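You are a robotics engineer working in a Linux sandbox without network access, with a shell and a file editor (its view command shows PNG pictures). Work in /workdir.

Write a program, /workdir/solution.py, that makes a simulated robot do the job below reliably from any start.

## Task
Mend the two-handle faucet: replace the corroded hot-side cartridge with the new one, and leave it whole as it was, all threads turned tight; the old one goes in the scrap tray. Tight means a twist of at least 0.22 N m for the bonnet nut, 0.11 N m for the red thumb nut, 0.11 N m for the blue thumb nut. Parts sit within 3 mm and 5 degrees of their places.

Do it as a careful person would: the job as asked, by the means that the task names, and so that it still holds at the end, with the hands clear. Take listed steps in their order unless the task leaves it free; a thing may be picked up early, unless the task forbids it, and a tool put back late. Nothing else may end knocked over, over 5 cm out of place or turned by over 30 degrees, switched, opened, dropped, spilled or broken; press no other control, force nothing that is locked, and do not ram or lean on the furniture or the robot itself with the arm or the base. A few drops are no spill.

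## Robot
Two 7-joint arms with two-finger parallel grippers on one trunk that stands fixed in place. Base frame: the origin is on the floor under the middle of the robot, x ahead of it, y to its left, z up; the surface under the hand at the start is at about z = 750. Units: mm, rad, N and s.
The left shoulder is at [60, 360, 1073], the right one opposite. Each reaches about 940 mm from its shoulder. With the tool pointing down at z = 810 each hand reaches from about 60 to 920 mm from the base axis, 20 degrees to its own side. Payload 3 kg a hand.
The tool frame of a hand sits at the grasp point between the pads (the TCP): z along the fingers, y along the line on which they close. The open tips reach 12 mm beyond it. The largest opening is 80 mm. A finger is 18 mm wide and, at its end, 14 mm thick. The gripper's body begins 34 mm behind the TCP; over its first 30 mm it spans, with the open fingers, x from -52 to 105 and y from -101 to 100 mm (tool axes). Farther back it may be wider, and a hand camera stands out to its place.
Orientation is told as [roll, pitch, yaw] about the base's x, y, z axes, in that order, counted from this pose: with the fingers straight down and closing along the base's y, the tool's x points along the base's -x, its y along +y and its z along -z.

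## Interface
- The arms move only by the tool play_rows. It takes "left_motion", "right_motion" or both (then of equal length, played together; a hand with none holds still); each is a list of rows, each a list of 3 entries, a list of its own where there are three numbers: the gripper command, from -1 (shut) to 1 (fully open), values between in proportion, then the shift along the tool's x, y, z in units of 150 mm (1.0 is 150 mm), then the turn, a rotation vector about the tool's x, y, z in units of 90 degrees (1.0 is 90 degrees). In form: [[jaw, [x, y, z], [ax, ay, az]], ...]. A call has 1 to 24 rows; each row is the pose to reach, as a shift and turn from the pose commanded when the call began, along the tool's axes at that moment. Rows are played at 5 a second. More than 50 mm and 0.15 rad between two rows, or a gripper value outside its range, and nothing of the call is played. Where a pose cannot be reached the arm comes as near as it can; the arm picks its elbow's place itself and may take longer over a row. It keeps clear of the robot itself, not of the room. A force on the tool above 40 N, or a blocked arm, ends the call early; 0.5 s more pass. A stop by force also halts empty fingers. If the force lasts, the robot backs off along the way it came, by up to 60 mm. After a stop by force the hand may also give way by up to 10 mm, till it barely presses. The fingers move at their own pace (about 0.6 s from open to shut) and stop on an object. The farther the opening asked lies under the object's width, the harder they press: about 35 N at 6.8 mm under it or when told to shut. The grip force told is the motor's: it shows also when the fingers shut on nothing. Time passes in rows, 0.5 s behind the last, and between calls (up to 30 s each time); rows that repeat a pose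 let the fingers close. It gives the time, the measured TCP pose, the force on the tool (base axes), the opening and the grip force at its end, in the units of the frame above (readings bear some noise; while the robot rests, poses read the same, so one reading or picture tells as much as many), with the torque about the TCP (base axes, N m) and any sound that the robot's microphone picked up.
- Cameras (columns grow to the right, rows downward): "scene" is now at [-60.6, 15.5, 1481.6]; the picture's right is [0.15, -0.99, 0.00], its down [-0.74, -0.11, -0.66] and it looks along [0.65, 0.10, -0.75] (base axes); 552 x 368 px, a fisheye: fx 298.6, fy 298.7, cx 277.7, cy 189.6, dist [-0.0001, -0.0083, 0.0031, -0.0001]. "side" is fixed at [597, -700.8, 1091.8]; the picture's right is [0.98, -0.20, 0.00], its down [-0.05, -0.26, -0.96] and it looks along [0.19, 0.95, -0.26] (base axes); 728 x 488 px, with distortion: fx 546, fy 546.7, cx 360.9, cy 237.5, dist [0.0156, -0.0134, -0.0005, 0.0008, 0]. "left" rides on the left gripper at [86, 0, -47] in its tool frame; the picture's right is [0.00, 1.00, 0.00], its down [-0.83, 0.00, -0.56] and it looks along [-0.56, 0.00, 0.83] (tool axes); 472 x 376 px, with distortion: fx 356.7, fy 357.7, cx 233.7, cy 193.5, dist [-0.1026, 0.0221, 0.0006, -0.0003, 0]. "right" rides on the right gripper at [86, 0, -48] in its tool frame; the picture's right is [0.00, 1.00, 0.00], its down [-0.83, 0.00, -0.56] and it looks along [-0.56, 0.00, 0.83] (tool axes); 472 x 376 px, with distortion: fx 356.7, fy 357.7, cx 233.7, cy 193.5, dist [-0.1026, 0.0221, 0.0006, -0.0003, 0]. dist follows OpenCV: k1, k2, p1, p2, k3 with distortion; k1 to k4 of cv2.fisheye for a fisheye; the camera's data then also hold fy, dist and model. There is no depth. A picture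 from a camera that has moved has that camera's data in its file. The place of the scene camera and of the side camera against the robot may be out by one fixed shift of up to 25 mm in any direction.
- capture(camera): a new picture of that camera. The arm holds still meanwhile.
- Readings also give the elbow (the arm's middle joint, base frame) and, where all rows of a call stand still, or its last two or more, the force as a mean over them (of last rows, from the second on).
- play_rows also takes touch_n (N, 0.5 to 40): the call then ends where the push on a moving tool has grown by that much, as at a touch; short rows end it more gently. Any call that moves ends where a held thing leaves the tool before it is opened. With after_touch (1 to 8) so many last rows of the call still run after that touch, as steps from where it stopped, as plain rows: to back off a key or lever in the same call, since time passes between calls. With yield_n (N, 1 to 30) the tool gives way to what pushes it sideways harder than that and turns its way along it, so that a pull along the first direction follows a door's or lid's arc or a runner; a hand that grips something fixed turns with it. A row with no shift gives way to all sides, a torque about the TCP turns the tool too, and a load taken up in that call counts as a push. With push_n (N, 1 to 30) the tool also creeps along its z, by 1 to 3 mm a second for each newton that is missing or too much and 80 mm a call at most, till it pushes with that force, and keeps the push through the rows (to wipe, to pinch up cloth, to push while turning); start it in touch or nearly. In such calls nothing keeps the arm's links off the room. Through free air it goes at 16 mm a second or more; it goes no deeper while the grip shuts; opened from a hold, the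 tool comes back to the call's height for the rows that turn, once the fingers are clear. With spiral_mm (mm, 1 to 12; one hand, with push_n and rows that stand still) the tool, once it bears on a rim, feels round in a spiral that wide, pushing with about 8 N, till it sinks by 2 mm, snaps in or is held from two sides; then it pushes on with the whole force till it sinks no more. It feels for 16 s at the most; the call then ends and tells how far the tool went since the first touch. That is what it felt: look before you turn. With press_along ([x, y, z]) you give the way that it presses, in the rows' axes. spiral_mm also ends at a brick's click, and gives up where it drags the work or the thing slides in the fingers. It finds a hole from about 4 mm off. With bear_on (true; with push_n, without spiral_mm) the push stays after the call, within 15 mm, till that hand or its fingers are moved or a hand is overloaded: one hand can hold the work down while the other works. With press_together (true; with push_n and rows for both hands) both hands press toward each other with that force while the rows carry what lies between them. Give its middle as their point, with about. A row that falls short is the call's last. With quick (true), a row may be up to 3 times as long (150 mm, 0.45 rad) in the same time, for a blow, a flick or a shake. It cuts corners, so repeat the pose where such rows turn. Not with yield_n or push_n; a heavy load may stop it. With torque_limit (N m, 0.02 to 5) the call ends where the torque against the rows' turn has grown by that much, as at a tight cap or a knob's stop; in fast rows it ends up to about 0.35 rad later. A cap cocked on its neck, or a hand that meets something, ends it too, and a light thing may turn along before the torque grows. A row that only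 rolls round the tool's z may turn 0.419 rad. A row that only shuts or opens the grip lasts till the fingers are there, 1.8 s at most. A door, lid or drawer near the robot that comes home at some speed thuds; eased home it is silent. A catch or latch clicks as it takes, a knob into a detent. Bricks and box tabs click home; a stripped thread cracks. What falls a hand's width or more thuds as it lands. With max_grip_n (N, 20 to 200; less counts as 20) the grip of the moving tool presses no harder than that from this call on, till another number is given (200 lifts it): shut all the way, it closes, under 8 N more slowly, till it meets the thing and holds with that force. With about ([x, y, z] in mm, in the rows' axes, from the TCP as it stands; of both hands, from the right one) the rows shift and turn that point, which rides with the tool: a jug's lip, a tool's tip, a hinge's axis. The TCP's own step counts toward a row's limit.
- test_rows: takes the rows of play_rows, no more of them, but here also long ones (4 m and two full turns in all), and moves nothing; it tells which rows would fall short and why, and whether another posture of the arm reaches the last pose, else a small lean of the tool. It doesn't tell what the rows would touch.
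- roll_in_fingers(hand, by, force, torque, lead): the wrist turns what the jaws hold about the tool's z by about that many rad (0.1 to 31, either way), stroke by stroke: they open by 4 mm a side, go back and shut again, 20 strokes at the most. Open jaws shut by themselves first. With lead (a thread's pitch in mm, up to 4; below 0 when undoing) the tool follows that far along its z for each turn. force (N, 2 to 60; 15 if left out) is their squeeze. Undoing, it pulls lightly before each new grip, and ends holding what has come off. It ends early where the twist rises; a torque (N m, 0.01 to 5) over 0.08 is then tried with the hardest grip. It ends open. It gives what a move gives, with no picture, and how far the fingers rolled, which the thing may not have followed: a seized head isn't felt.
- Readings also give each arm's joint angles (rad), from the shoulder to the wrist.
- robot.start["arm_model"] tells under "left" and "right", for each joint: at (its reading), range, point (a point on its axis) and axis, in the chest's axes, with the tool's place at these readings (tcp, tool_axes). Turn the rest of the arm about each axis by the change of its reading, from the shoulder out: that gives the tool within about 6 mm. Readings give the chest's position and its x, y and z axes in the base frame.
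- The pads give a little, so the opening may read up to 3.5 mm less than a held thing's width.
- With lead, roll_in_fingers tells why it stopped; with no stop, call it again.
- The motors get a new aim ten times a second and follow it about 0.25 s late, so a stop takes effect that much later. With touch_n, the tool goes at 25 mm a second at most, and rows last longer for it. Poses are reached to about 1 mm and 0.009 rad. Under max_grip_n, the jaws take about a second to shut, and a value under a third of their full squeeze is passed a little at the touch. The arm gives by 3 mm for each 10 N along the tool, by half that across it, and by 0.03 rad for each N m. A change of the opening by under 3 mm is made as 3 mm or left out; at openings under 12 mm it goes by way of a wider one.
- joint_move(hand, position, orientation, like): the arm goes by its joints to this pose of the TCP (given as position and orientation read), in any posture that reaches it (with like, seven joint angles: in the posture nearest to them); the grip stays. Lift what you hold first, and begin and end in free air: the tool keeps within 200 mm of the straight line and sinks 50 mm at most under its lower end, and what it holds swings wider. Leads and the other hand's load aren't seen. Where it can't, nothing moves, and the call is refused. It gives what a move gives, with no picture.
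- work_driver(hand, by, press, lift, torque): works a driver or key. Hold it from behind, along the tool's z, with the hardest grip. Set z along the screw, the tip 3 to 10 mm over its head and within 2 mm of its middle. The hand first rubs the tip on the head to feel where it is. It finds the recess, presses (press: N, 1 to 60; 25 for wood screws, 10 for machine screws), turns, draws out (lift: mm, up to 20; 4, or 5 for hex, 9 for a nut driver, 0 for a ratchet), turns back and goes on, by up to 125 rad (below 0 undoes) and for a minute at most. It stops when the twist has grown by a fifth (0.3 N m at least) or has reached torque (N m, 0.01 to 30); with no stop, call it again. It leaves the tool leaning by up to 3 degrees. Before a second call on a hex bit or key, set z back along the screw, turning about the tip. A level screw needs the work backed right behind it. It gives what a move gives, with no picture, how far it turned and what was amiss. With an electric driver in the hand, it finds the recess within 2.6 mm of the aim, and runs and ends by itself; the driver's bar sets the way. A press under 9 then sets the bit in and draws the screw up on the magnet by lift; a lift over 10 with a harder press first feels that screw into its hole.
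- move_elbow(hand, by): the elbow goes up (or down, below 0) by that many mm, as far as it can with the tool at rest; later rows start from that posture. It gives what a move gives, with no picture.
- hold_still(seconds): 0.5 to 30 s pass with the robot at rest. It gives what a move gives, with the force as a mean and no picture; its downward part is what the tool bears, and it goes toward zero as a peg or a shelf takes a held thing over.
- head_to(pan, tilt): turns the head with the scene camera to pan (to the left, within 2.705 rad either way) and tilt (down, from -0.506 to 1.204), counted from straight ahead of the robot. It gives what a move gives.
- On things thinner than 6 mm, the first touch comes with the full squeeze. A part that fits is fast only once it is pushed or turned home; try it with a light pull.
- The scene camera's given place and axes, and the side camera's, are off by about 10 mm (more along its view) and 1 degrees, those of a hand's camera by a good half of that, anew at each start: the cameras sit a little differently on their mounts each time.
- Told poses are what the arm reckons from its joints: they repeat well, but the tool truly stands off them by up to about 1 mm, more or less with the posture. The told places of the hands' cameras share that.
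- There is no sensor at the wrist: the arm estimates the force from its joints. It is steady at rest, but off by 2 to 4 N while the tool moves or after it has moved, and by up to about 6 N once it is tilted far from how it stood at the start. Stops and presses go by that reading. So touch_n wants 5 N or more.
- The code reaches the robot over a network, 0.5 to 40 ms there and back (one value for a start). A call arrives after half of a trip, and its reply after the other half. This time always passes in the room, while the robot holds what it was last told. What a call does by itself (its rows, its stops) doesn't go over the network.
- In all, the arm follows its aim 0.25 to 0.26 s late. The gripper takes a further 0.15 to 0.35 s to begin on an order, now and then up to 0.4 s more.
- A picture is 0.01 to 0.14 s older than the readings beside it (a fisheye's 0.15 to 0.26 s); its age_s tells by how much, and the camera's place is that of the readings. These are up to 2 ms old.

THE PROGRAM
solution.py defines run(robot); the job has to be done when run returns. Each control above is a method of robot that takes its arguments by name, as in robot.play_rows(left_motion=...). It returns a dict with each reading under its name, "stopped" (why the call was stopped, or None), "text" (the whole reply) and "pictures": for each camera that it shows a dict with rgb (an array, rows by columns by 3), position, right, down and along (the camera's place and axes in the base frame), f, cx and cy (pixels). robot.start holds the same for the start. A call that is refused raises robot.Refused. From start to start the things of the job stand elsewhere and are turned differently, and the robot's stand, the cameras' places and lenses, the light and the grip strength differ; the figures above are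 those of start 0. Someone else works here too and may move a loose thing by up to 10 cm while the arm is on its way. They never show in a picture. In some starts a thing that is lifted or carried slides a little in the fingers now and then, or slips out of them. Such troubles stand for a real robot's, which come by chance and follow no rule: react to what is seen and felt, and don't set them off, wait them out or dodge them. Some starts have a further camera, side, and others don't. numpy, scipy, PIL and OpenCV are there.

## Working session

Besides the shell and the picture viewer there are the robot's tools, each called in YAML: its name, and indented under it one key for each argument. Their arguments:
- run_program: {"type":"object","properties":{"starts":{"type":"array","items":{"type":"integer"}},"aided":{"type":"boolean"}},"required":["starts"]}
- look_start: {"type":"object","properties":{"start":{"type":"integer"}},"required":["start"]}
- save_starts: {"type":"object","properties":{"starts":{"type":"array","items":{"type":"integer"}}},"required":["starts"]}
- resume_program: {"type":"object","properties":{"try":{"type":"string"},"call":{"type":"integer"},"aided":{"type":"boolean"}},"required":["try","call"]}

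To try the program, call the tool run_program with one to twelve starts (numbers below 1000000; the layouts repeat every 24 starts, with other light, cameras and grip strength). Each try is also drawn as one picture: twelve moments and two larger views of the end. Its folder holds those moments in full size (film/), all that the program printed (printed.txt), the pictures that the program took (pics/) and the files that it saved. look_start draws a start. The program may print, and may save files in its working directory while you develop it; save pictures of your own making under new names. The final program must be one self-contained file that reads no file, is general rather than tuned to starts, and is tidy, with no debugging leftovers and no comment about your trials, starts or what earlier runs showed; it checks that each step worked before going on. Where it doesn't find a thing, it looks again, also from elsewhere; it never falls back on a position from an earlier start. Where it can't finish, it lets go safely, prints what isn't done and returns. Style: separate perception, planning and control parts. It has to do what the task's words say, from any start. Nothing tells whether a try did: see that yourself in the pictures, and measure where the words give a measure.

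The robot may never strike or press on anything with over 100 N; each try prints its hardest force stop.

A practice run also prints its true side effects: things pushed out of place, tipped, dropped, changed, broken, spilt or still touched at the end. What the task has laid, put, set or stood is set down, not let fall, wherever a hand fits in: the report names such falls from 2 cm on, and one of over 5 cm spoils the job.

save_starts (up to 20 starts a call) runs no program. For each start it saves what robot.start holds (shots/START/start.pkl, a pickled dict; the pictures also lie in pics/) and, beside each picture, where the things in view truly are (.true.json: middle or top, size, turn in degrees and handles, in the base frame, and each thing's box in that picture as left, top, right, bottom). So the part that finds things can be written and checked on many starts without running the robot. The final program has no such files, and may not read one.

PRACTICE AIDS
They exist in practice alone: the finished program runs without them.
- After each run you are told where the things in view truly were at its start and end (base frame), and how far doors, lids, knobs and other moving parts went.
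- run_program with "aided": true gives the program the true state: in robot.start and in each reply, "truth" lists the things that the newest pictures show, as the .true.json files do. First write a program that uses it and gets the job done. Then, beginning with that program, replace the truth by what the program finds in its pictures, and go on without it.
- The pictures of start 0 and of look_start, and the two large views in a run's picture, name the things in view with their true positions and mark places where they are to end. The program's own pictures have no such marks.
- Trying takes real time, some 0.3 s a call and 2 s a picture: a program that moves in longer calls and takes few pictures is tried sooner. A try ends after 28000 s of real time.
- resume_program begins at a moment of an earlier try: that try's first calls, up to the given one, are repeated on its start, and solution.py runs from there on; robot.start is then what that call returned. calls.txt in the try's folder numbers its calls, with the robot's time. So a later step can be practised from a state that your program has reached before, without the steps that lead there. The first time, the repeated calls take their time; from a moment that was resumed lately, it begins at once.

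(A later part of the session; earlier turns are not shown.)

View /tmp/m.png

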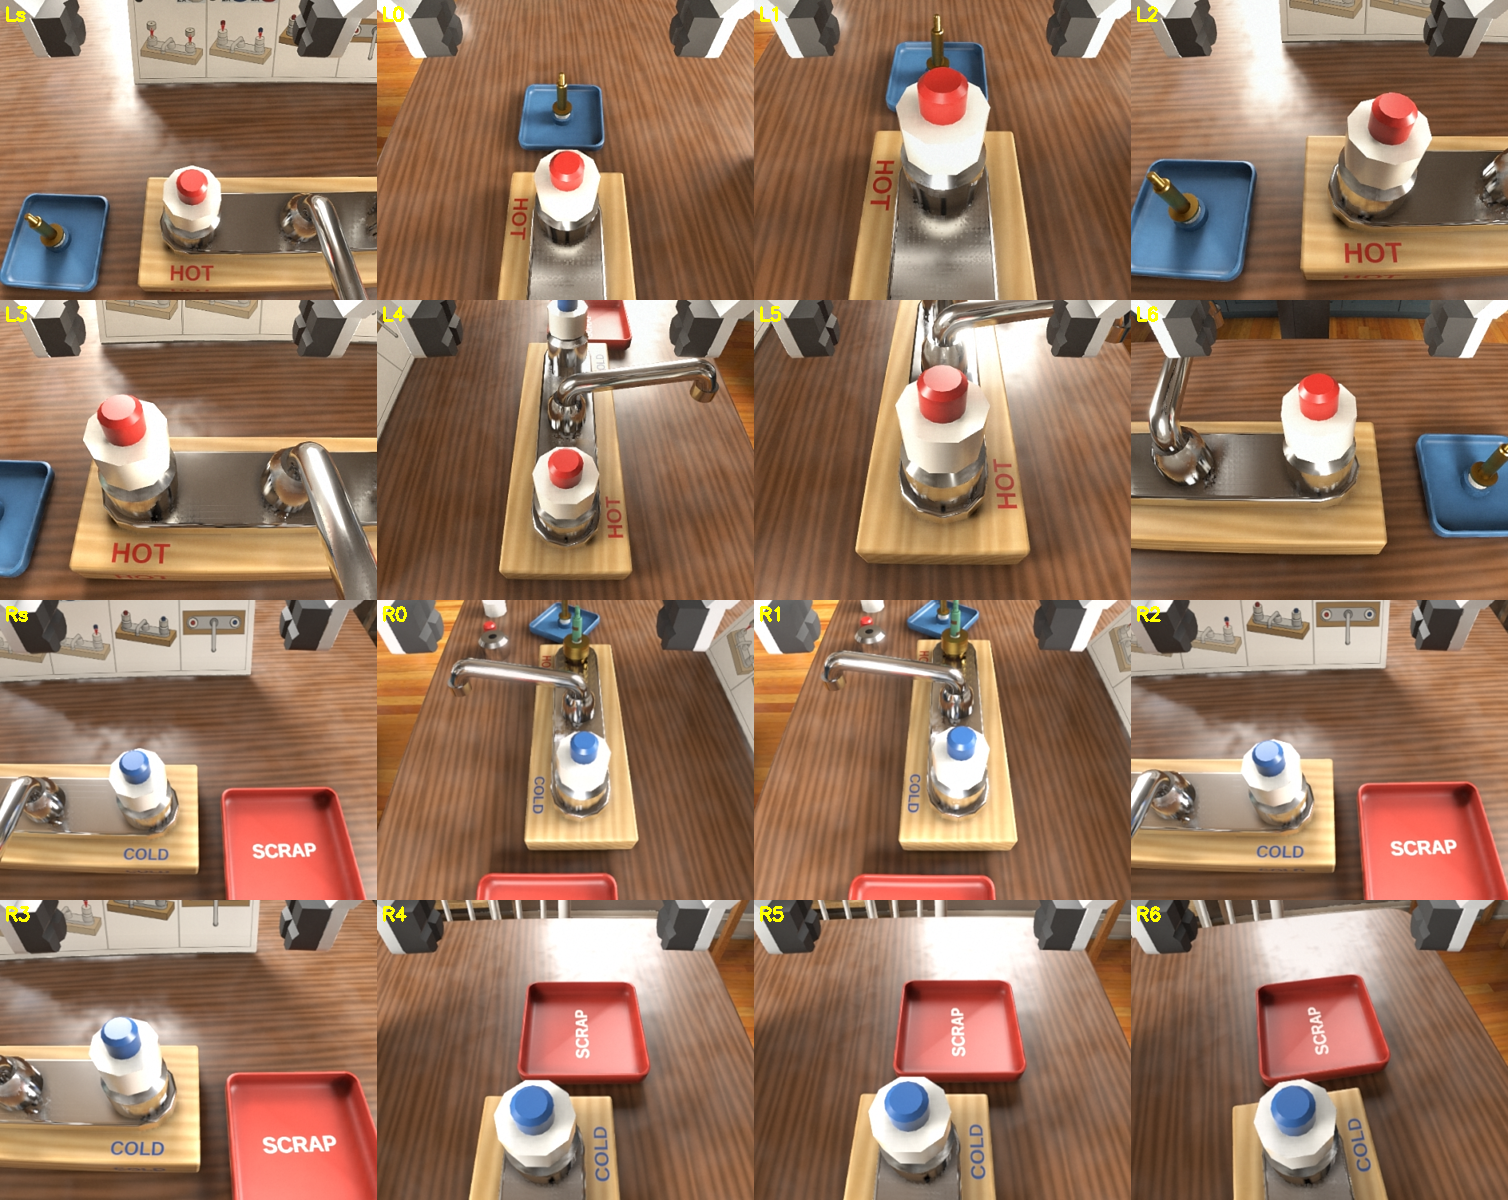

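```bash
mkdir -p /workdir/src; cd /workdir; cat > dev/per0.py <<'EOF'
import cv2, numpy as np, pickle
from dataclasses import dataclass
from scipy.optimize import least_squares
from scipy.spatial.transform import Rotation
np.set_printoptions(precision=2,suppress=True,linewidth=200)
@dataclass(frozen=True)
class Shape:
    pieces: tuple
    holes: tuple = ()
class View:
    def __init__(self, picture, mount=np.zeros(6)):
        self.picture = picture
        self.rgb = picture["rgb"]
        self.focal = np.array([picture["f"], picture.get("fy", picture["f"])])
        self.middle = np.array([picture["cx"], picture["cy"]])
        self.dist = np.asarray(picture.get("dist", np.zeros(5)), float)
        smooth = cv2.GaussianBlur(self.rgb.astype(np.float32), (0, 0), 0.8)
        red, green, blue = np.moveaxis(smooth, 2, 0)
        self.tones = np.dstack([(red + green + blue) / 6, red - green, green - blue])
        self.set_mount(mount)
    def set_mount(self, mount):
        told = np.column_stack([self.picture[k] for k in ("right", "down", "along")])
        self.place = self.picture["position"] + told @ mount[:3]
        self.axes = told @ Rotation.from_rotvec(mount[3:]).as_matrix()
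    def project(self, points):
        local = (points - self.place) @ self.axes
        x, y = np.moveaxis(local[..., :2] / np.maximum(local[..., 2:], 1.0), -1, 0)
        k1, k2, p1, p2, k3 = self.dist
        rr = np.minimum(x * x + y * y, 1.5)
        gain = 1 + rr * (k1 + rr * (k2 + rr * k3))
        u = x * gain + 2 * p1 * x * y + p2 * (rr + 2 * x * x)
        v = y * gain + p1 * (rr + 2 * y * y) + 2 * p2 * x * y
        return np.stack([u, v], -1) * self.focal + self.middle
    def on_level(self, pixels, z):
        flat = (np.reshape(pixels, (-1, 1, 2)) - self.middle) / self.focal
        flat = cv2.undistortPoints(flat, np.eye(3), self.dist)[:, 0]
        rays = np.column_stack([flat, np.ones(len(flat))]) @ self.axes.T
        return self.place + rays * ((z - self.place[2]) / np.minimum(rays[:, 2], -1e-3))[:, None]
    def shows(self, pixels, margin=2):
        rows, columns = self.rgb.shape[:2]
        return np.all((pixels >= margin) & (pixels < np.array([columns, rows]) - 1 - margin), axis=-1)
    def sample(self, image, pixels):
        pixels = pixels.astype(np.float32)
        return cv2.remap(image, pixels[..., 0], pixels[..., 1], cv2.INTER_LINEAR, borderMode=cv2.BORDER_REPLICATE)
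def ring(radius, height, count=72):
    angle = np.arange(count) * 2 * np.pi / count
    return np.column_stack([radius * np.cos(angle), radius * np.sin(angle), np.full(count, float(height))])
def trace(view, foot, loop, spacing=2.0):
    pixels = view.project(foot + loop)
    hull = cv2.convexHull(pixels.astype(np.float32), returnPoints=False)[:, 0]
    hull = np.append(hull, hull[0])
    run = np.append(0, np.cumsum(np.linalg.norm(np.diff(pixels[hull], axis=0), axis=1)))
    marks = np.linspace(0, run[-1], max(12, int(run[-1] / spacing)), endpoint=False)
    points = np.column_stack([np.interp(marks, run, loop[hull, k]) for k in range(3)])
    line = view.project(foot + points)
    along = np.roll(line, -1, 0) - np.roll(line, 1, 0)
    normals = along[:, ::-1] * [1, -1] / np.linalg.norm(along, axis=1, keepdims=True)
    normals *= np.sign(np.sum(normals * (line - line.mean(0))))
    return points, normals, line
def outline(view, shape, foot):
    traces = [trace(view, foot, np.vstack([ring(*r) for r in piece])) for piece in shape.pieces]
    points, normals = [], []
    for k, (own, outward, line) in enumerate(traces):
        keep = np.ones(len(own), bool)
        for j, (_, _, other) in enumerate(traces):
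            if j != k:
                keep &= [cv2.pointPolygonTest(other.astype(np.float32), tuple(p), True) < -1 for p in line]
        points.append(own[keep]); normals.append(outward[keep])
    for hole in shape.holes:
        own, outward, _ = trace(view, foot, ring(*hole))
        points.append(own); normals.append(outward)
    points, normals = np.vstack(points), np.vstack(normals)
    seen = view.shows(view.project(foot + points))
    return points[seen], normals[seen]
def nearest_edges(view, pixels, normals, reach):
    steps = np.arange(-reach - 0.5, reach + 0.75, 0.25)
    tones = view.sample(view.tones, pixels[:, None] + steps[None, :, None] * normals[:, None])
    slope = np.linalg.norm(tones[:, 4:] - tones[:, :-4], axis=2)
    peak = slope.max(1, keepdims=True)
    weight = np.maximum(slope - 0.7 * peak, 0) + 1e-9
    offset = weight @ steps[2:-2] / weight.sum(1)
    return pixels + offset[:, None] * normals, peak[:, 0]
def draw(view,shape,foot,sc=3,half=90):
    P,N=outline(view,shape,foot); px=view.project(foot+P); c=px.mean(0)
    M=np.array([[sc,0,half*sc-c[0]*sc],[0,sc,half*sc-c[1]*sc]])
    g=np.clip(view.rgb*(110/max(view.rgb.mean(),40)),0,255).astype(np.uint8)
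    im=cv2.warpAffine(np.ascontiguousarray(g[:,:,::-1]),M,(2*half*sc,2*half*sc),flags=cv2.INTER_CUBIC)
    for p in px[::2]: cv2.circle(im,tuple(np.round((M@[*p,1])*4).astype(int)),4,(0,255,0),-1,cv2.LINE_AA,2)
    return np.ascontiguousarray(im[::-1,::-1])
def sheet(ims,cols,out):
    ims=list(ims)
    while len(ims)%cols: ims.append(ims[0]*0)
    cv2.imwrite(out,np.vstack([np.hstack(ims[i:i+cols]) for i in range(0,len(ims),cols)]))
def load(f): return pickle.load(open(f,'rb'))
EOF
cat > dev/t1.py <<'EOF'
from per0 import *
import sys
def redblob(v,near,blue=False):
    r,g,b=np.moveaxis(v.rgb.astype(float)+4,2,0)
    m=((b>1.35*r)&(b>1.15*g)) if blue else (r>1.9*g)&(r>1.9*b)&(g<1.3*b)
    m=cv2.morphologyEx(m.astype(np.uint8),cv2.MORPH_OPEN,np.ones((3,3)))
    n,l,st,c=cv2.connectedComponentsWithStats(m)
    k=[i for i in range(1,n) if st[i,4]>200]; i=min(k,key=lambda i:np.linalg.norm(c[i]-near))
    h=cv2.convexHull(np.argwhere(l==i)[:,::-1].astype(np.float32)); M=cv2.moments(h); return np.array([M['m10'],M['m01']])/M['m00']
def shape(s): return Shape((((s[0],0),(s[0],17-s[2]),(s[1],17)),))
def calib(d,tag,c,free=True,s0=(11,8.5,3),blue=False):
    V=[View(load(f'{d}/{tag}{i}.pkl')['pic']) for i in range(7)]
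    B=[redblob(v,v.project(c+[0,0,8.5]),blue) for v in V]
    sig=np.array([4,4,4,.01,.01,.01])
    def f0(x):
        r=[x[:6]/sig]
        for v,b in zip(V,B): v.set_mount(x[:6]); r.append((v.project(np.array([x[6],x[7],c[2]+8.5]))-b)/1.5)
        return np.concatenate(r)
    x=least_squares(f0,np.r_[np.zeros(6),c[:2]],x_scale=np.r_[sig,1,1]).x; f0(x); x0=x.copy()
    x=np.r_[x,s0]
    for reach in (4,3,2,2):
        foot=np.array([x[6],x[7],c[2]]); obs=[]
        for v in V:
            P,N=outline(v,shape(x[8:]),foot); E,pk=nearest_edges(v,v.project(foot+P),N,reach)
            rad=np.hypot(P[:,0],P[:,1]); top=np.clip((P[:,2]-(17-x[10]))/x[10],0,1); low=np.clip(P[:,2]/(17-x[10]),0,1)
            obs.append((P[:,:2]/rad[:,None],top,low,N,E))
        def f(x,split=False):
            r=[x[:6]/sig*3,(x[8:]-s0)*(0.1 if free else 1000)]
            for v,(U,top,low,N,E) in zip(V,obs):
                v.set_mount(x[:6]); P=np.c_[U*(x[8]+(x[9]-x[8])*top)[:,None],low*(17-x[10])+top*x[10]]
                r.append(np.sum((v.project(P+[x[6],x[7],c[2]])-E)*N,1))
            return r if split else np.concatenate(r)
        x=least_squares(f,x,x_scale=np.r_[sig,1,1,1,1,1],loss='soft_l1',f_scale=0.5).x
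    r=f(x,True)[2:]
    print(d[-8:],tag,'mount',x[:3],np.degrees(x[3:6]),'xy',x[6:8],'shape',x[8:],'med',np.array([np.median(np.abs(q)) for q in r]),' blob',x0[:3],x0[6:8])
    return x,V
if __name__=='__main__':
  for s,y in ((0,162),(1,162),(2,162),(3,162),(11,262),(22,62)):
    x,V=calib(f'/workdir/runs/010_start{s}','L',np.array([773,y,866.]))
    if s in(0,22): sheet([draw(v,shape(x[8:]),np.array([x[6],x[7],866]),3,55) for v in V],4,f'/tmp/c{s}.png')
    if s!=11: calib(f'/workdir/runs/010_start{s}','R',np.array([773,y-204,866.]),blue=True)
EOF
cd dev; time python3 t1.py; python3 -c "
import cv2,numpy as np
cv2.imwrite('/tmp/m.png',np.vstack([cv2.imread('/tmp/c0.png'),cv2.imread('/tmp/c22.png')]))"
```

```text
0_start0 L mount [-7.29 -2.15 -1.43] [-0.01 -0.6  -0.13] xy [772.4  161.64] shape [10.63  7.91  2.72] med [0.47 0.14 0.26 0.2  0.12 0.32 0.3 ]  blob [-7.34 -0.59 -2.22] [772.48 161.61]
0_start0 R mount [-5.27 -0.67 10.5 ] [ 0.01 -0.01  0.08] xy [773.99 -41.56] shape [10.69  8.01  2.77] med [0.36 0.38 0.38 0.47 0.2  0.43 0.38]  blob [-5.06  0.41  8.44] [774.14 -41.69]
0_start1 L mount [4.41 9.55 6.45] [-0.17 -0.55 -0.33] xy [773.   162.45] shape [10.71  8.09  2.69] med [0.2  0.27 0.19 0.12 0.67 0.22 0.32]  blob [ 3.47 10.26  4.86] [773.05 162.39]
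0_start1 R mount [ 0.28  2.49 10.41] [ 0.19 -0.1  -0.1 ] xy [774.27 -40.91] shape [10.69  7.94  2.81] med [0.53 0.13 0.21 0.31 0.47 0.43 0.39]  blob [1.06 4.34 8.44] [774.39 -40.9 ]
0_start2 L mount [3.9  3.35 5.33] [-0.97  0.47 -0.47] xy [773.15 160.67] shape [10.76  8.12  2.64] med [0.58 0.3  0.31 0.2  0.4  0.13 0.62]  blob [-2.25  4.19  8.6 ] [775.14 159.12]
0_start2 R mount [-1.52  6.03  8.5 ] [ 0.19  0.16 -0.14] xy [772.25 -40.28] shape [10.65  7.88  2.79] med [0.3  0.53 0.31 0.28 0.14 0.22 0.3 ]  blob [-1.26  6.46  6.97] [772.42 -40.37]
0_start3 L mount [-2.97 -0.12  0.46] [ 0.04  0.72 -0.39] xy [773.57 162.42] shape [10.61  8.13  2.38] med [0.51 0.34 0.22 0.49 0.21 0.47 0.63]  blob [-0.17  2.44 -1.61] [773.39 163.02]
0_start3 R mount [-0.22  4.24  2.99] [-0.31  0.17  0.04] xy [772.93 -42.41] shape [10.75  8.31  2.49] med [0.38 0.24 0.18 0.21 0.35 0.17 0.15]  blob [0.01 5.88 2.38] [773.19 -42.63]
_start11 L mount [2.47 1.81 4.12] [-0.05  0.05  0.16] xy [773.27 261.21] shape [10.73  8.08  2.78] med [0.27 0.29 0.18 0.28 0.74 0.21 0.42]  blob [3.58 6.45 3.9 ] [773.04 261.98]
_start22 L mount [-1.33 -0.74 -7.03] [-0.58  0.44 -0.19] xy [773.53  61.94] shape [10.75  8.18  2.71] med [0.29 0.17 0.25 0.17 0.14 0.13 0.24]  blob [ 1.12  4.2  -6.68] [773.05  62.59]
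_start22 R mount [-0.53  6.21 -3.12] [ 0.08  0.54 -0.26] xy [ 773.46 -142.35] shape [10.66  8.18  2.58] med [0.25 0.17 0.21 0.19 0.17 0.19 0.33]  blob [ 0.28  7.12 -3.63] [ 773.69 -142.53]
real	0m5.639s
user	0m5.374s
sys	0m0.285s
```

View /tmp/m.png

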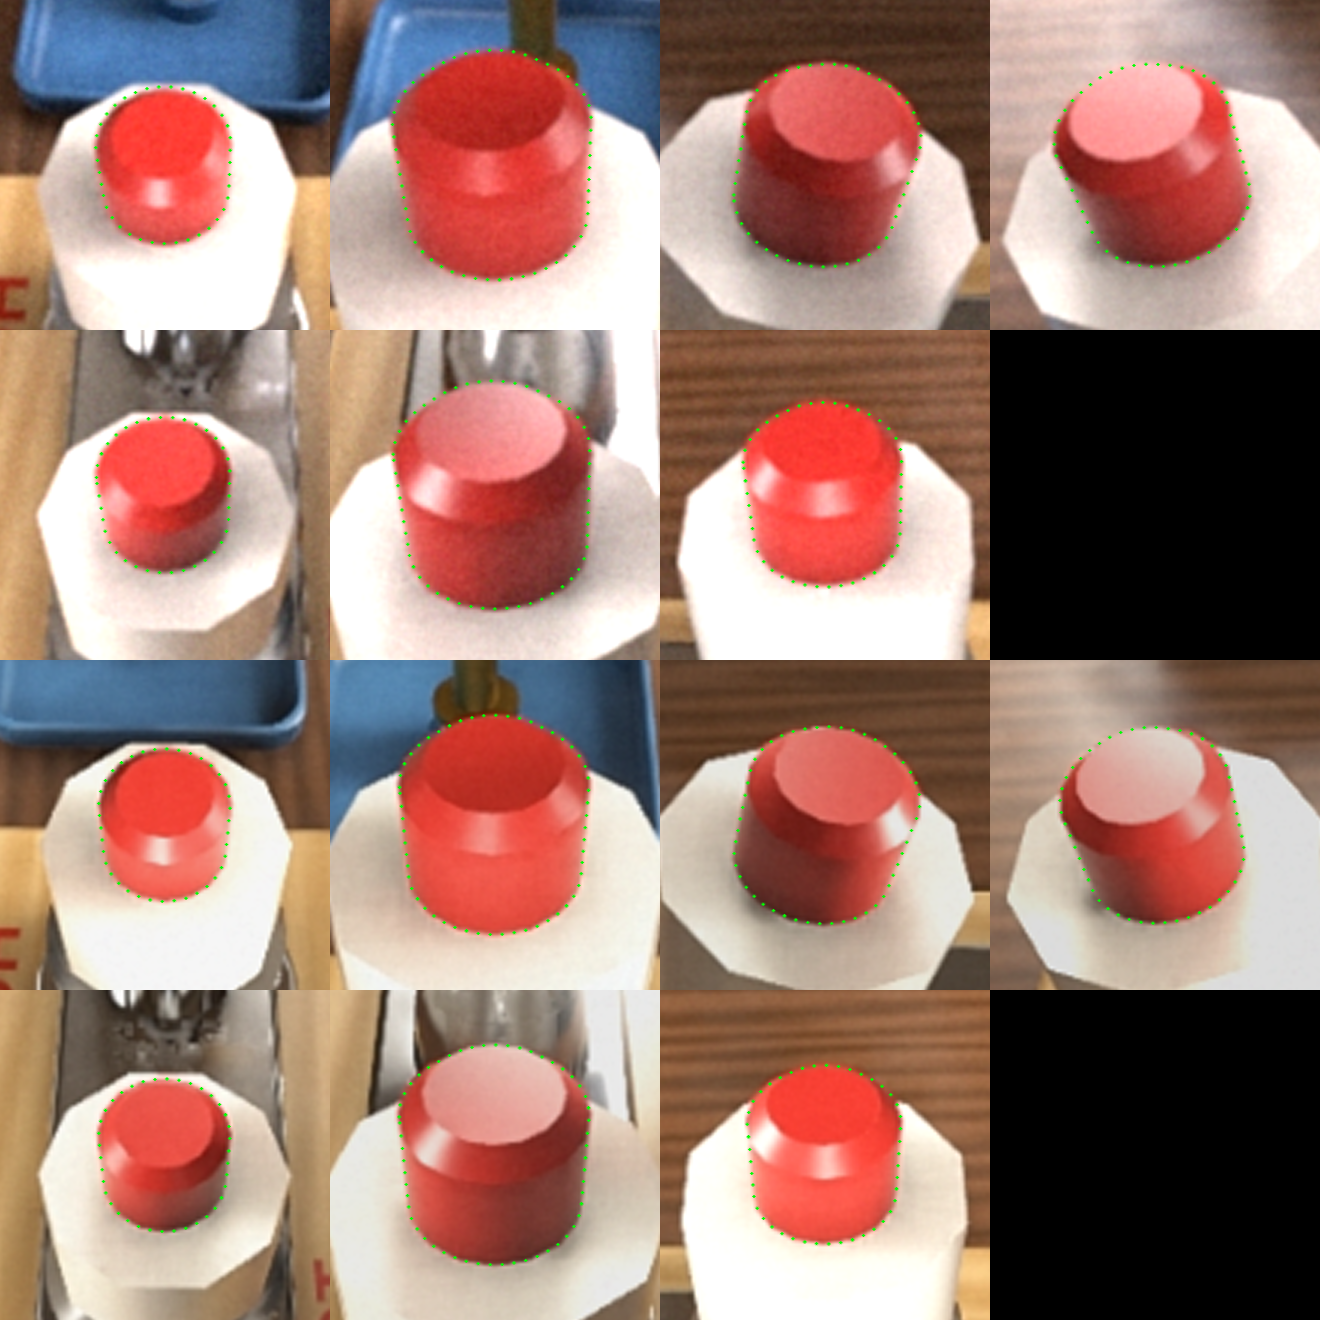

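```bash
cd /workdir; cat > src/1_model.py <<'EOF'
"""Replaces the hot-side cartridge of a two-handle faucet.

Lengths are in mm and angles in degrees, in the robot's base frame, unless a name says otherwise.
"""
from dataclasses import dataclass, replace

import cv2
import numpy as np
from scipy.optimize import least_squares
from scipy.spatial.transform import Rotation

UP = np.array([0.0, 0.0, 1.0])


class Trouble(Exception):
    """A step did not work and trying again has not helped."""


class Dropped(Exception):
    """The part has left the fingers."""


# ======================================================================================
# What is known about the faucet: its parts' shapes, and how they stack
# ======================================================================================

@dataclass(frozen=True)
class Shape:
    """An upright round thing: convex pieces from the top down, each a list of (radius, height)."""
    pieces: tuple
    colour: str = ""

    @property
    def height(self):
        return max(z for piece in self.pieces for _, z in piece)

    @property
    def radius(self):
        return max(r for piece in self.pieces for r, _ in piece)


def stem_above(level, foot):
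    """The pieces of the cartridge's stem over `level`, for a shape whose foot is at `foot`."""
    tip = ((3.0, max(level, 112.0) - foot), (3.0, 125.0 - foot))
    shank = ((5.8, level - foot), (5.8, 110.0 - foot), (3.5, 112.0 - foot))
    return (tip, shank) if level < 110.0 else (tip,)


NUT_BODY = ((10.7, 0.0), (10.7, 14.3), (8.05, 17.0))
HANDLE_BODY = ((21.6, 0.0), (21.6, 27.0))
COVER_BODY = ((24.5, 0.0), (24.5, 28.0), (19.5, 33.0))
BONNET_BODY = ((17.7, 0.0), (17.7, 18.0))
COLLAR = ((12.0, 15.0), (12.0, 18.0))
PLUG = ((9.0, 0.0), (9.0, 15.0))
BOSS = ((13.0, 0.0), (13.0, 15.0))
EOF
cat > src/2_perception.py <<'EOF'


# ======================================================================================
# Perception
# ======================================================================================

COLOURS = {
    "red": lambda r, g, b, mid: (r > 1.8 * g) & (r > 1.8 * b) & (g < 1.3 * b),
    "blue": lambda r, g, b, mid: (b > 1.35 * r) & (b > 1.1 * g),
    "green": lambda r, g, b, mid: (g > 1.15 * r) & (g > b),
    "brass": lambda r, g, b, mid: (g > 1.5 * b) & (r < 1.6 * g) & (r > 0.9 * g),
    "white": lambda r, g, b, mid: (r < 1.3 * b) & (b < 1.2 * r) & (g > 1.15 * mid),
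}


class View:
    """A picture of a hand camera. `mount` is the camera's error: a shift and a turn (rad)."""

    def __init__(self, picture, mount):
        self.picture = picture
        self.focal = np.array([picture["f"], picture.get("fy", picture["f"])])
        self.middle = np.array([picture["cx"], picture["cy"]])
        self.dist = np.asarray(picture.get("dist", np.zeros(5)), float)
        self.set_mount(mount)

        self.rgb = cv2.GaussianBlur(picture["rgb"].astype(np.float32), (0, 0), 0.8)
        red, green, blue = np.moveaxis(self.rgb, 2, 0)
        self.mid = float(np.median(green))
        self.tones = np.dstack([(red + green + blue) / 6, red - green, green - blue])
        soft = cv2.GaussianBlur(self.tones, (0, 0), 0.9)
        du, dv = (cv2.Sobel(soft, cv2.CV_32F, *order) / 8 for order in ((1, 0), (0, 1)))
        self.edges = np.dstack([(du * du).sum(2), (du * dv).sum(2), (dv * dv).sum(2)])
        self.grain = 3 * float(np.median(self.edges[..., 0] + self.edges[..., 2]))

    def set_mount(self, mount):
        told = np.column_stack([self.picture[axis] for axis in ("right", "down", "along")])
        self.place = self.picture["position"] + told @ mount[:3]
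        self.axes = told @ Rotation.from_rotvec(mount[3:]).as_matrix()

    def project(self, points):
        local = (points - self.place) @ self.axes
        x, y = np.moveaxis(local[..., :2] / np.maximum(local[..., 2:], 1.0), -1, 0)
        k1, k2, p1, p2, k3 = self.dist
        rr = np.minimum(x * x + y * y, 1.5)
        gain = 1 + rr * (k1 + rr * (k2 + rr * k3))
        u = x * gain + 2 * p1 * x * y + p2 * (rr + 2 * x * x)
        v = y * gain + p1 * (rr + 2 * y * y) + 2 * p2 * x * y
        return np.stack([u, v], -1) * self.focal + self.middle

    def on_level(self, pixels, z):
        """Where the rays through the pixels meet the level plane at height z."""
        flat = (np.reshape(pixels, (-1, 1, 2)) - self.middle) / self.focal
        flat = cv2.undistortPoints(flat, np.eye(3), self.dist)[:, 0]
        rays = np.column_stack([flat, np.ones(len(flat))]) @ self.axes.T
        return self.place + rays * ((z - self.place[2]) / np.minimum(rays[:, 2], -1e-3))[:, None]

    def shows(self, pixels):
        rows, columns = self.rgb.shape[:2]
        return np.all((pixels >= 2) & (pixels < (columns - 3, rows - 3)), axis=-1)

    def mask(self, colour):
        return COLOURS[colour](*np.moveaxis(self.rgb + 3, 2, 0), self.mid)


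def sample(image, pixels):
    u, v = np.moveaxis(pixels.astype(np.float32), -1, 0)
    return cv2.remap(image, u, v, cv2.INTER_LINEAR, borderMode=cv2.BORDER_REPLICATE)


def ring(radius, height, count=72):
    angle = np.arange(count) * 2 * np.pi / count
    return np.column_stack([radius * np.cos(angle), radius * np.sin(angle), np.full(count, height)])


def outline(view, shape, foot, spacing=2.0):
    """Points (from the foot) on the shape's visible edges, and the edges' normals in the picture."""
    points, normals, nearer = [], [], []
    for piece in shape.pieces:
        corners = np.vstack([ring(*level) for level in piece])
        pixels = view.project(foot + corners)
        hull = cv2.convexHull(pixels.astype(np.float32), returnPoints=False)[:, 0]
        hull = np.append(hull, hull[0])
        run = np.append(0, np.cumsum(np.linalg.norm(np.diff(pixels[hull], axis=0), axis=1)))
        marks = np.linspace(0, run[-1], int(np.clip(run[-1] / spacing, 12, 400)), endpoint=False)
        own = np.column_stack([np.interp(marks, run, corners[hull, k]) for k in range(3)])
        line = view.project(foot + own).astype(np.float32)
        along = np.roll(line, -1, 0) - np.roll(line, 1, 0)
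        free = [all(cv2.pointPolygonTest(other, tuple(p), True) < -1 for other in nearer) for p in line]
        points.append(own[free])
        normals.append((along[:, ::-1] * (1, -1) / (np.hypot(*along.T)[:, None] + 1e-6))[free])
        nearer.append(line)
    return np.vstack(points), np.vstack(normals)


def edge_support(view, points, normals, feet):
    """For each foot, the share of the outline that lies along edges of the picture."""
    pixels = view.project(feet[:, None] + points)
    uu, uv, vv = np.moveaxis(sample(view.edges, pixels), -1, 0)
    nu, nv = normals.T
    across = uu * nu * nu + 2 * uv * nu * nv + vv * nv * nv
    along = uu + vv - across
    return np.mean(view.shows(pixels) * across / (across + 4 * along + view.grain), axis=1)


def colour_share(view, shape, foot):
    """The share of the shape's image that has the shape's colour."""
    if not shape.colour:
        return 1.0
    inside = np.zeros(view.rgb.shape[:2], np.uint8)
    for piece in shape.pieces:
        pixels = view.project(foot + np.vstack([ring(*level, 24) for level in piece]))
        cv2.fillConvexPoly(inside, cv2.convexHull(np.round(pixels).astype(np.int32)), 1)
    return float(view.mask(shape.colour)[inside > 0].mean()) if inside.any() else 0.0


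def edge_errors(view, shape, foot, reach):
    """Pairs the outline with the edges within `reach` pixels; gives their distances for any foot."""
    points, normals = outline(view, shape, foot)
    pixels = view.project(foot + points)
    steps = np.arange(-reach - 0.5, reach + 0.75, 0.25)
    tones = sample(view.tones, pixels[:, None] + steps[:, None] * normals[:, None])
    slope = np.linalg.norm(tones[:, 4:] - tones[:, :-4], axis=2)
    peak = slope.max(1)
    crest = np.maximum(slope - 0.7 * peak[:, None], 0) + 1e-9
    edges = pixels + (crest @ steps[2:-2] / crest.sum(1))[:, None] * normals
    weight = view.shows(pixels) * peak ** 2 / (peak ** 2 + 4 * view.grain)
    return lambda moved: weight * np.sum((view.project(moved + points) - edges) * normals, axis=1)


def refine(view, shape, foot):
    for reach in (3, 2):
        errors = edge_errors(view, shape, foot, reach)
        xy = least_squares(lambda xy: np.append(errors(np.append(xy, foot[2])), 0.1 * (xy - foot[:2])),
                           foot[:2], loss="soft_l1", f_scale=0.5).x
        foot = np.append(xy, foot[2])
    return foot


def best_match(view, shape, guess, span):
    """The best place within `span` of the guess for the shape's foot, and its edge support."""
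    tiles = int(np.ceil(span / 20))
    half = span / tiles
    middles = (np.arange(tiles) * 2 + 1) * half - span
    candidates = []
    for middle in (guess + (x, y, 0) for x in middles for y in middles):
        corners = middle + shape.height / 2 * UP + ring(1.4 * half, 0.0, 8)
        if not view.shows(view.project(np.vstack([corners, corners.mean(0)]))).any():
            continue
        step = 1.5 * np.linalg.norm(middle + shape.height * UP - view.place) / view.focal[0]
        offsets = np.linspace(-half, half, int(2 * half / step) + 2)
        feet = middle + np.array([(x, y, 0) for x in offsets for y in offsets])
        support = edge_support(view, *outline(view, shape, middle, 4.0), feet)
        candidates.append((support.max(), feet[support.argmax()]))
    best = (guess, 0.0)
    for _, foot in sorted(candidates, key=lambda candidate: -candidate[0])[:8]:
        if colour_share(view, shape, foot) > 0.2:
            foot = refine(view, shape, foot)
            support = edge_support(view, *outline(view, shape, foot), foot[None])[0]
            best = max(best, (foot, support), key=lambda match: match[1])
    return best
EOF
cat > dev/tools.py <<'EOF'
import pickle,glob,os,sys,time
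for f in ('1_model','2_perception'): exec(open(f'/workdir/src/{f}.py').read())
np.set_printoptions(precision=2,suppress=True,linewidth=200)
def load(f): return pickle.load(open(f,'rb'))
def draw(view,shape,foot,size=330,label=''):
    P,N=outline(view,shape,foot); px=view.project(foot+P); c=(px.max(0)+px.min(0))/2; sc=size/(np.ptp(px,axis=0).max()+30)
    M=np.array([[-sc,0,size/2+c[0]*sc],[0,-sc,size/2+c[1]*sc]])
    rgb=view.picture['rgb']; g=np.clip(rgb*(100/max(rgb.mean(),30)),0,255).astype(np.uint8)
    im=cv2.warpAffine(np.ascontiguousarray(g[:,:,::-1]),M,(size,size),flags=cv2.INTER_CUBIC)
    for p in px[::2]: cv2.circle(im,tuple(np.round((M@[*p,1])*4).astype(int)),3,(255,0,255),-1,cv2.LINE_AA,2)
    cv2.putText(im,label,(3,14),0,0.45,(0,255,255),1); return im
def sheet(ims,cols,out):
    ims=list(ims)
    while len(ims)%cols: ims.append(ims[0]*0)
    cv2.imwrite(out,np.vstack([np.hstack(ims[i:i+cols]) for i in range(0,len(ims),cols)]))
EOF
cat > dev/t2.py <<'EOF'
from tools import *
M0=np.r_[-7.29,-2.15,-1.43,np.radians([-0.01,-0.6,-0.13])]
M22=np.r_[-1.33,-0.74,-7.03,np.radians([-0.58,0.44,-0.19])]
M11=np.r_[2.47,1.81,4.12,np.radians([-0.05,0.05,0.16])]
H=Shape((((3.6,27.),),HANDLE_BODY),'white'); C=Shape((((7.5,33.),),((19.5,33.),),COVER_BODY)); B=Shape((((7.,18.),),BONNET_BODY),'brass')
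CART=Shape(stem_above(70,52)+(COLLAR,PLUG),'green'); NEW=Shape(stem_above(70,52)+(COLLAR,),'brass')
SOCK=Shape((((9.7,15.),),((13.,15.),),BOSS),'brass')
HS=Shape(stem_above(116,89)+(HANDLE_BODY,),'white'); CS=Shape(stem_above(85,52)+C.pieces[1:]); BS=Shape(stem_above(76,58)+(BONNET_BODY,),'brass')
R='/workdir/runs/'
jobs=[('009_start0/pk_fau',M0,H,(620,371,750)),('009_start0/pk_bon',M0,H,(620,371,750)),('009_start0/pk_tri',M0,C,(640,240,750)),('009_start0/pk_bon',M0,B,(640,440,750)),
('008_start0/put_corr',M0,CART,(599,-80,750)),('008_start0/d0',M0,replace(NEW,colour='green'),(773,162,802)),('008_start0/d6',M0,NEW,(773,296,754)),('008_start0/d9',M0,NEW,(772,162,802)),
('008_start0/d4',M0,SOCK,(773,162,802)),('008_start0/d5',M0,SOCK,(773,162,802)),('009_start0/g7',M0,HS,(772,162,839)),('009_start0/g5',M0,CS,(772,162,802)),
('010_start22/c0',M22,CS,(773,62,802)),('010_start22/n0',M22,BS,(773,62,808)),('010_start22/put_tri',M22,C,(640,139,750)),('009_start0/g6',M0,CS,(772,162,802))]
ims=[]
for f,m,s,g in jobs:
    v=View(load(R+f+'.pkl')['pic'],m); t=time.time(); foot,sup=best_match(v,s,np.array(g,float),8)
    print(f,foot,foot-g,round(sup,2),'col',round(colour_share(v,s,foot),2),'grain',round(v.grain,2),round(time.time()-t,2)); ims.append(draw(v,s,foot,380,f))
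sheet(ims,4,'/tmp/m.png')
EOF
cd dev; python3 t2.py
```

```text
009_start0/pk_fau [619.95 370.23 750.  ] [-0.05 -0.77  0.  ] 0.75 col 0.83 grain 1.99 0.09
009_start0/pk_bon [619.58 370.34 750.  ] [-0.42 -0.66  0.  ] 0.88 col 0.96 grain 2.67 0.07
009_start0/pk_tri [640.34 239.33 750.  ] [ 0.34 -0.67  0.  ] 0.54 col 1.0 grain 2.43 0.09
009_start0/pk_bon [639.93 440.67 750.  ] [-0.07  0.67  0.  ] 0.74 col 0.89 grain 2.67 0.06
008_start0/put_corr [599. -80. 750.] [0. 0. 0.] 0.0 col 0.0 grain 4.76 0.0
008_start0/d0 [773.21 162.35 802.  ] [0.21 0.35 0.  ] 0.68 col 0.76 grain 2.57 0.13
008_start0/d6 [772.61 295.01 754.  ] [-0.39 -0.99  0.  ] 0.75 col 0.57 grain 3.17 0.04
008_start0/d9 [771.8  163.72 802.  ] [-0.2   1.72  0.  ] 0.61 col 0.64 grain 2.66 0.12
008_start0/d4 [772.74 161.51 802.  ] [-0.26 -0.49  0.  ] 0.72 col 0.76 grain 2.46 0.11
008_start0/d5 [772.97 161.25 802.  ] [-0.03 -0.75  0.  ] 0.73 col 0.71 grain 2.12 0.15
009_start0/g7 [770.51 162.59 839.  ] [-1.49  0.59  0.  ] 0.69 col 0.9 grain 2.81 0.1
009_start0/g5 [771.6  161.29 802.  ] [-0.4  -0.71  0.  ] 0.63 col 1.0 grain 2.84 0.11
010_start22/c0 [773.47  62.55 802.  ] [0.47 0.55 0.  ] 0.71 col 1.0 grain 7.97 0.16
010_start22/n0 [773.46  62.56 808.  ] [0.46 0.56 0.  ] 0.79 col 0.73 grain 8.78 0.09
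010_start22/put_tri [640.54 140.16 750.  ] [0.54 1.16 0.  ] 0.67 col 1.0 grain 6.56 0.11
009_start0/g6 [772.08 162.26 802.  ] [0.08 0.26 0.  ] 0.47 col 1.0 grain 2.66 0.19
```

View /tmp/m.png

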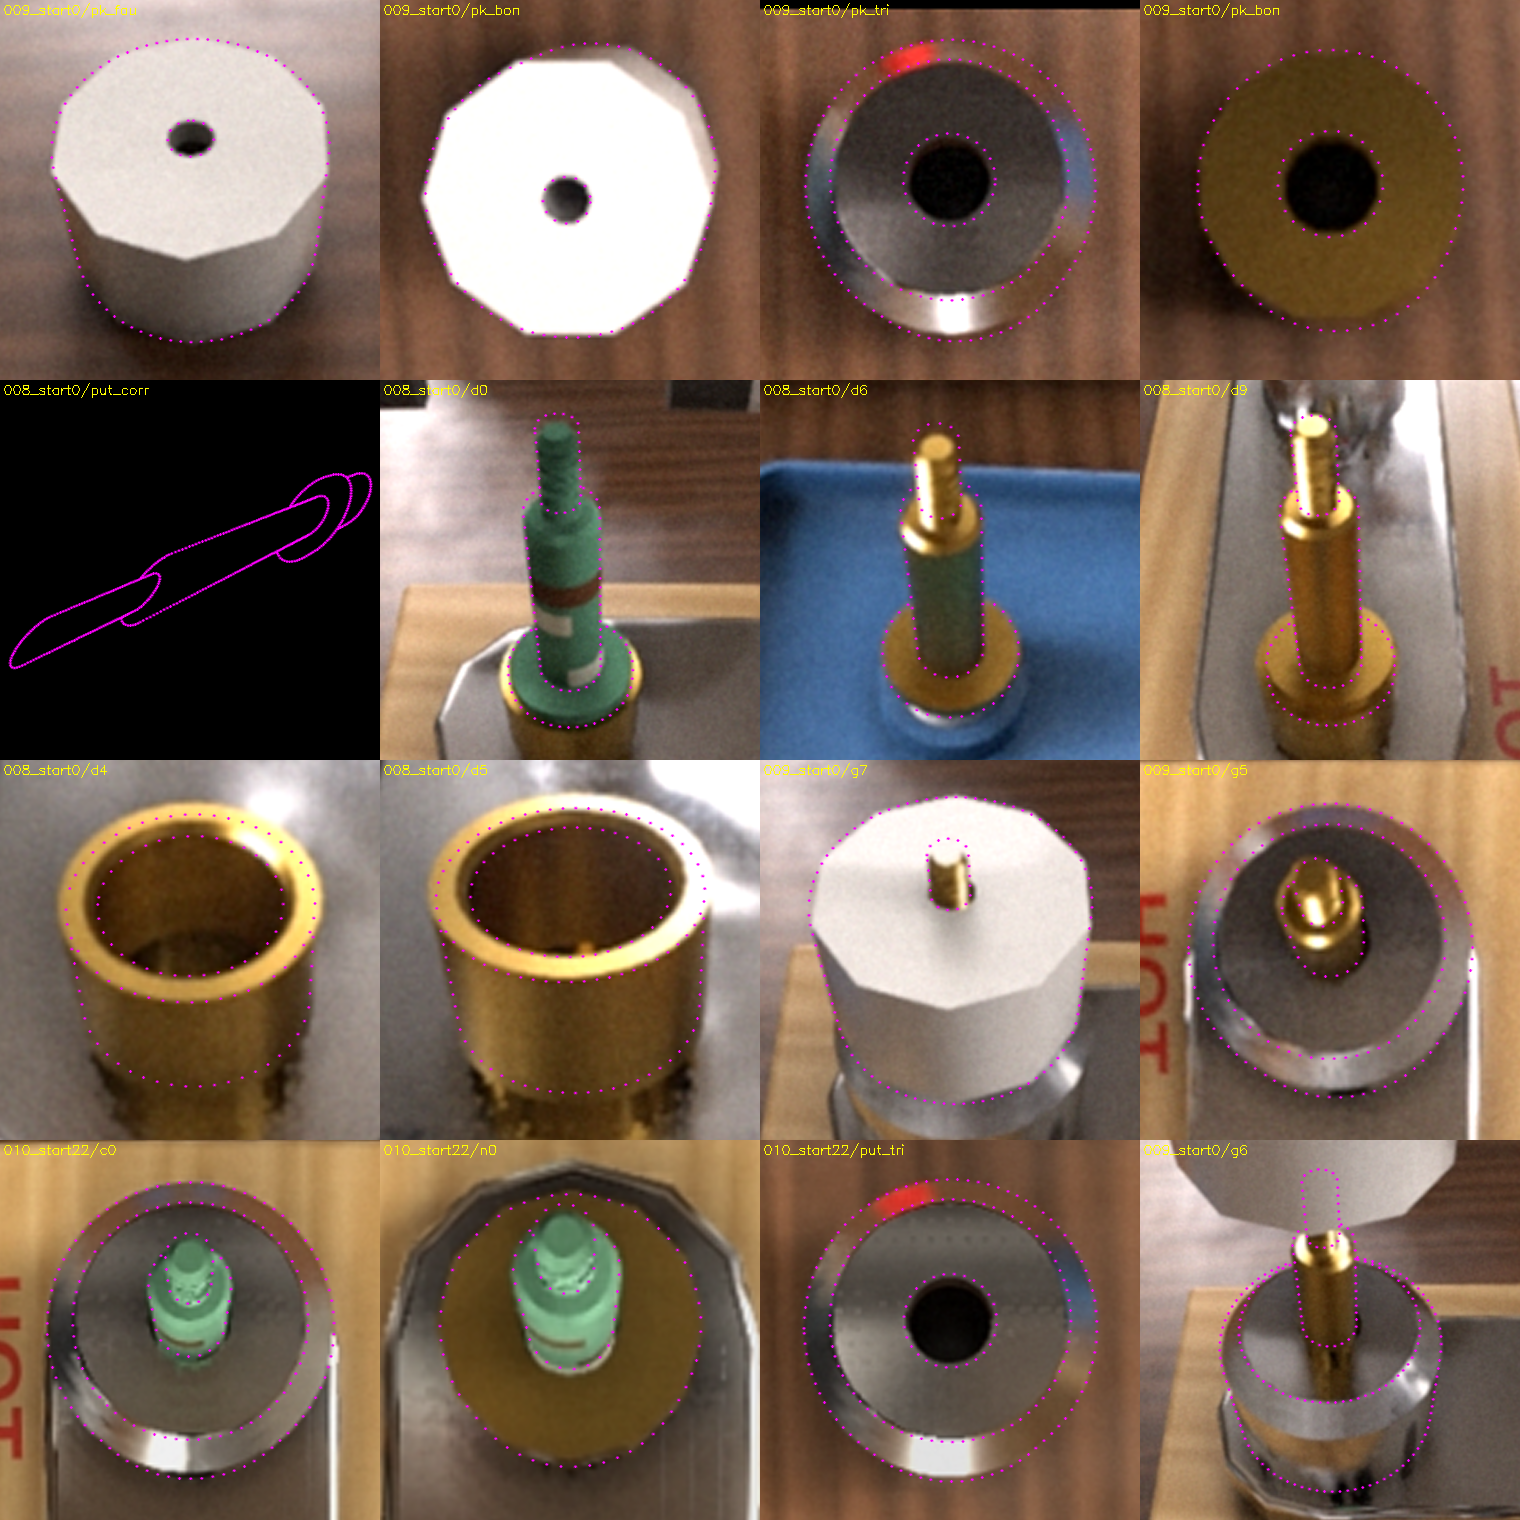

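```bash
cd /workdir/dev; cat > t3.py <<'EOF'
from tools import *
M0=np.r_[-7.29,-2.15,-1.43,np.radians([-0.01,-0.6,-0.13])]
M22=np.r_[-1.33,-0.74,-7.03,np.radians([-0.58,0.44,-0.19])]
M11=np.r_[2.47,1.81,4.12,np.radians([-0.05,0.05,0.16])]
MR=np.r_[-5.27,-0.67,10.5,np.radians([0.01,-0.01,0.08])]
R='/workdir/runs/'
def strength(v,s,foot):
    P,N=outline(v,s,foot,1.0); px=v.project(foot+P)
    t=sample(v.tones,px[:,None]+np.array([-.6,.6])[:,None]*N[:,None]); g=np.linalg.norm(t[:,1]-t[:,0],axis=1)
    return np.mean(np.sqrt(g/np.sqrt(v.grain)))
def tune(name,make,p,jobs):
    p=np.array(p,float); V=[(View(load(R+f+'.pkl')['pic'],m),np.array(g,float)) for f,m,g in jobs]
    feet=[best_match(v,make(p),g,3)[0] for v,g in V]
    def val(p,feet): return np.mean([strength(v,make(p),f) for (v,_),f in zip(V,feet)])
    for step in (0.8,0.4,0.4,0.2,0.2,0.1,0.1):
        for k in range(len(p)):
            c=[p+np.eye(len(p))[k]*step*d for d in (-2,-1,0,1,2)]; p=max(c,key=lambda q:val(q,feet))
        feet=[refine(v,make(p),f) for (v,_),f in zip(V,feet)]
    print(name,p,[(f-g)[:2].round(1).tolist() for f,(v,g) in zip(feet,V)],[round(float(edge_support(v,*outline(v,make(p),f),f[None])[0]),2) for f,(v,g) in zip(feet,V)],flush=True)
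    return [draw(v,make(p),f,300,name) for f,(v,g) in zip(feet,V)]
ims=[]
ims+=tune('handle',lambda p:Shape((((p[0],p[2]),),((p[1],0),(p[1],p[2])))),[3.6,21.6,27],[('009_start0/pk_fau',M0,(620,371,750)),('009_start0/pk_bon',M0,(620,371,750)),('010_start22/put_fau',M22,(619,270,750)),('010_start11/put_fau',M11,(619,472,750))])
ims+=tune('cover',lambda p:Shape((((p[0],p[4]),),((p[1],p[4]),),((p[2],p[3]),))),[6.8,19.3,24.3,28,33],[('009_start0/pk_tri',M0,(640,240,750)),('010_start22/put_tri',M22,(640,139,750)),('010_start11/put_tri',M11,(640,339,750)),('008_start0/d6',M0,(641,240,750)),('009_start0/g6',M0,(772,162,802)),('010_start22/c0',M22,(773,62,802))])
ims+=tune('bonnet',lambda p:Shape((((p[0],18),),((p[1],0),(p[1],18)))),[6.3,17.5],[('009_start0/pk_bon',M0,(640,440,750)),('008_start0/put_bonnet',M0,(640,440,750))])
ims+=tune('socket',lambda p:Shape((((p[0],p[2]),),((p[1],p[2]),),((p[1],0),(p[1],p[2])))),[11,13.7,15.5],[('008_start0/d4',M0,(773,162,802)),('008_start0/d5',M0,(773,162,802))])
def cart(p): return Shape((((p[0],p[2]+p[7]),(p[0],p[1])),((p[3],p[5]),(p[3],p[2]),(p[3]-p[7],p[2]+p[7])),((p[4],p[6]),(p[4],p[5]))))
ims+=tune('cart',cart,[2.7,72,57.5,5.7,12,18,15.5,1.5],[('008_start0/d0',M0,(773,162,802)),('008_start0/d1',M0,(773,162,802)),('008_start0/d6',M0,(773,296,754)),('008_start0/d9',M0,(772,162,802)),('008_start0/e0',MR,(599,-80,750)),('008_start0/put_corr',MR,(729,-190,754))])
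sheet(ims,5,'/tmp/m.png')
EOF
time python3 t3.py
```

```text
handle [ 3.7 21.6 26.5] [[0.2, -0.8], [-0.5, -0.8], [1.5, 0.7], [1.7, -1.0]] [0.76, 0.89, 0.77, 0.67]
cover [ 6.7 18.9 24.4 27.5 33.7] [[0.3, -0.8], [0.5, 1.0], [0.3, -1.5], [0.0, 1.3], [-0.5, 0.1], [0.5, 0.6]] [0.67, 0.72, 0.76, 0.55, 0.63, 0.71]
bonnet [ 6.2 17.5] [[-0.0, 0.5], [-0.2, -0.1]] [0.78, 0.78]
socket [11.1 13.7 15.5] [[-0.2, -1.0], [-0.1, -1.7]] [0.81, 0.81]
cart [ 2.9 71.5 56.5  5.9 12.  19.4 18.8  1.4] [[-0.2, 0.3], [-0.5, -0.0], [-0.4, -0.1], [-0.1, 0.2], [1.3, 0.0], [0.8, -0.6]] [0.73, 0.7, 0.82, 0.71, 0.77, 0.79]
real	0m18.374s
user	0m17.580s
sys	0m0.174s
```

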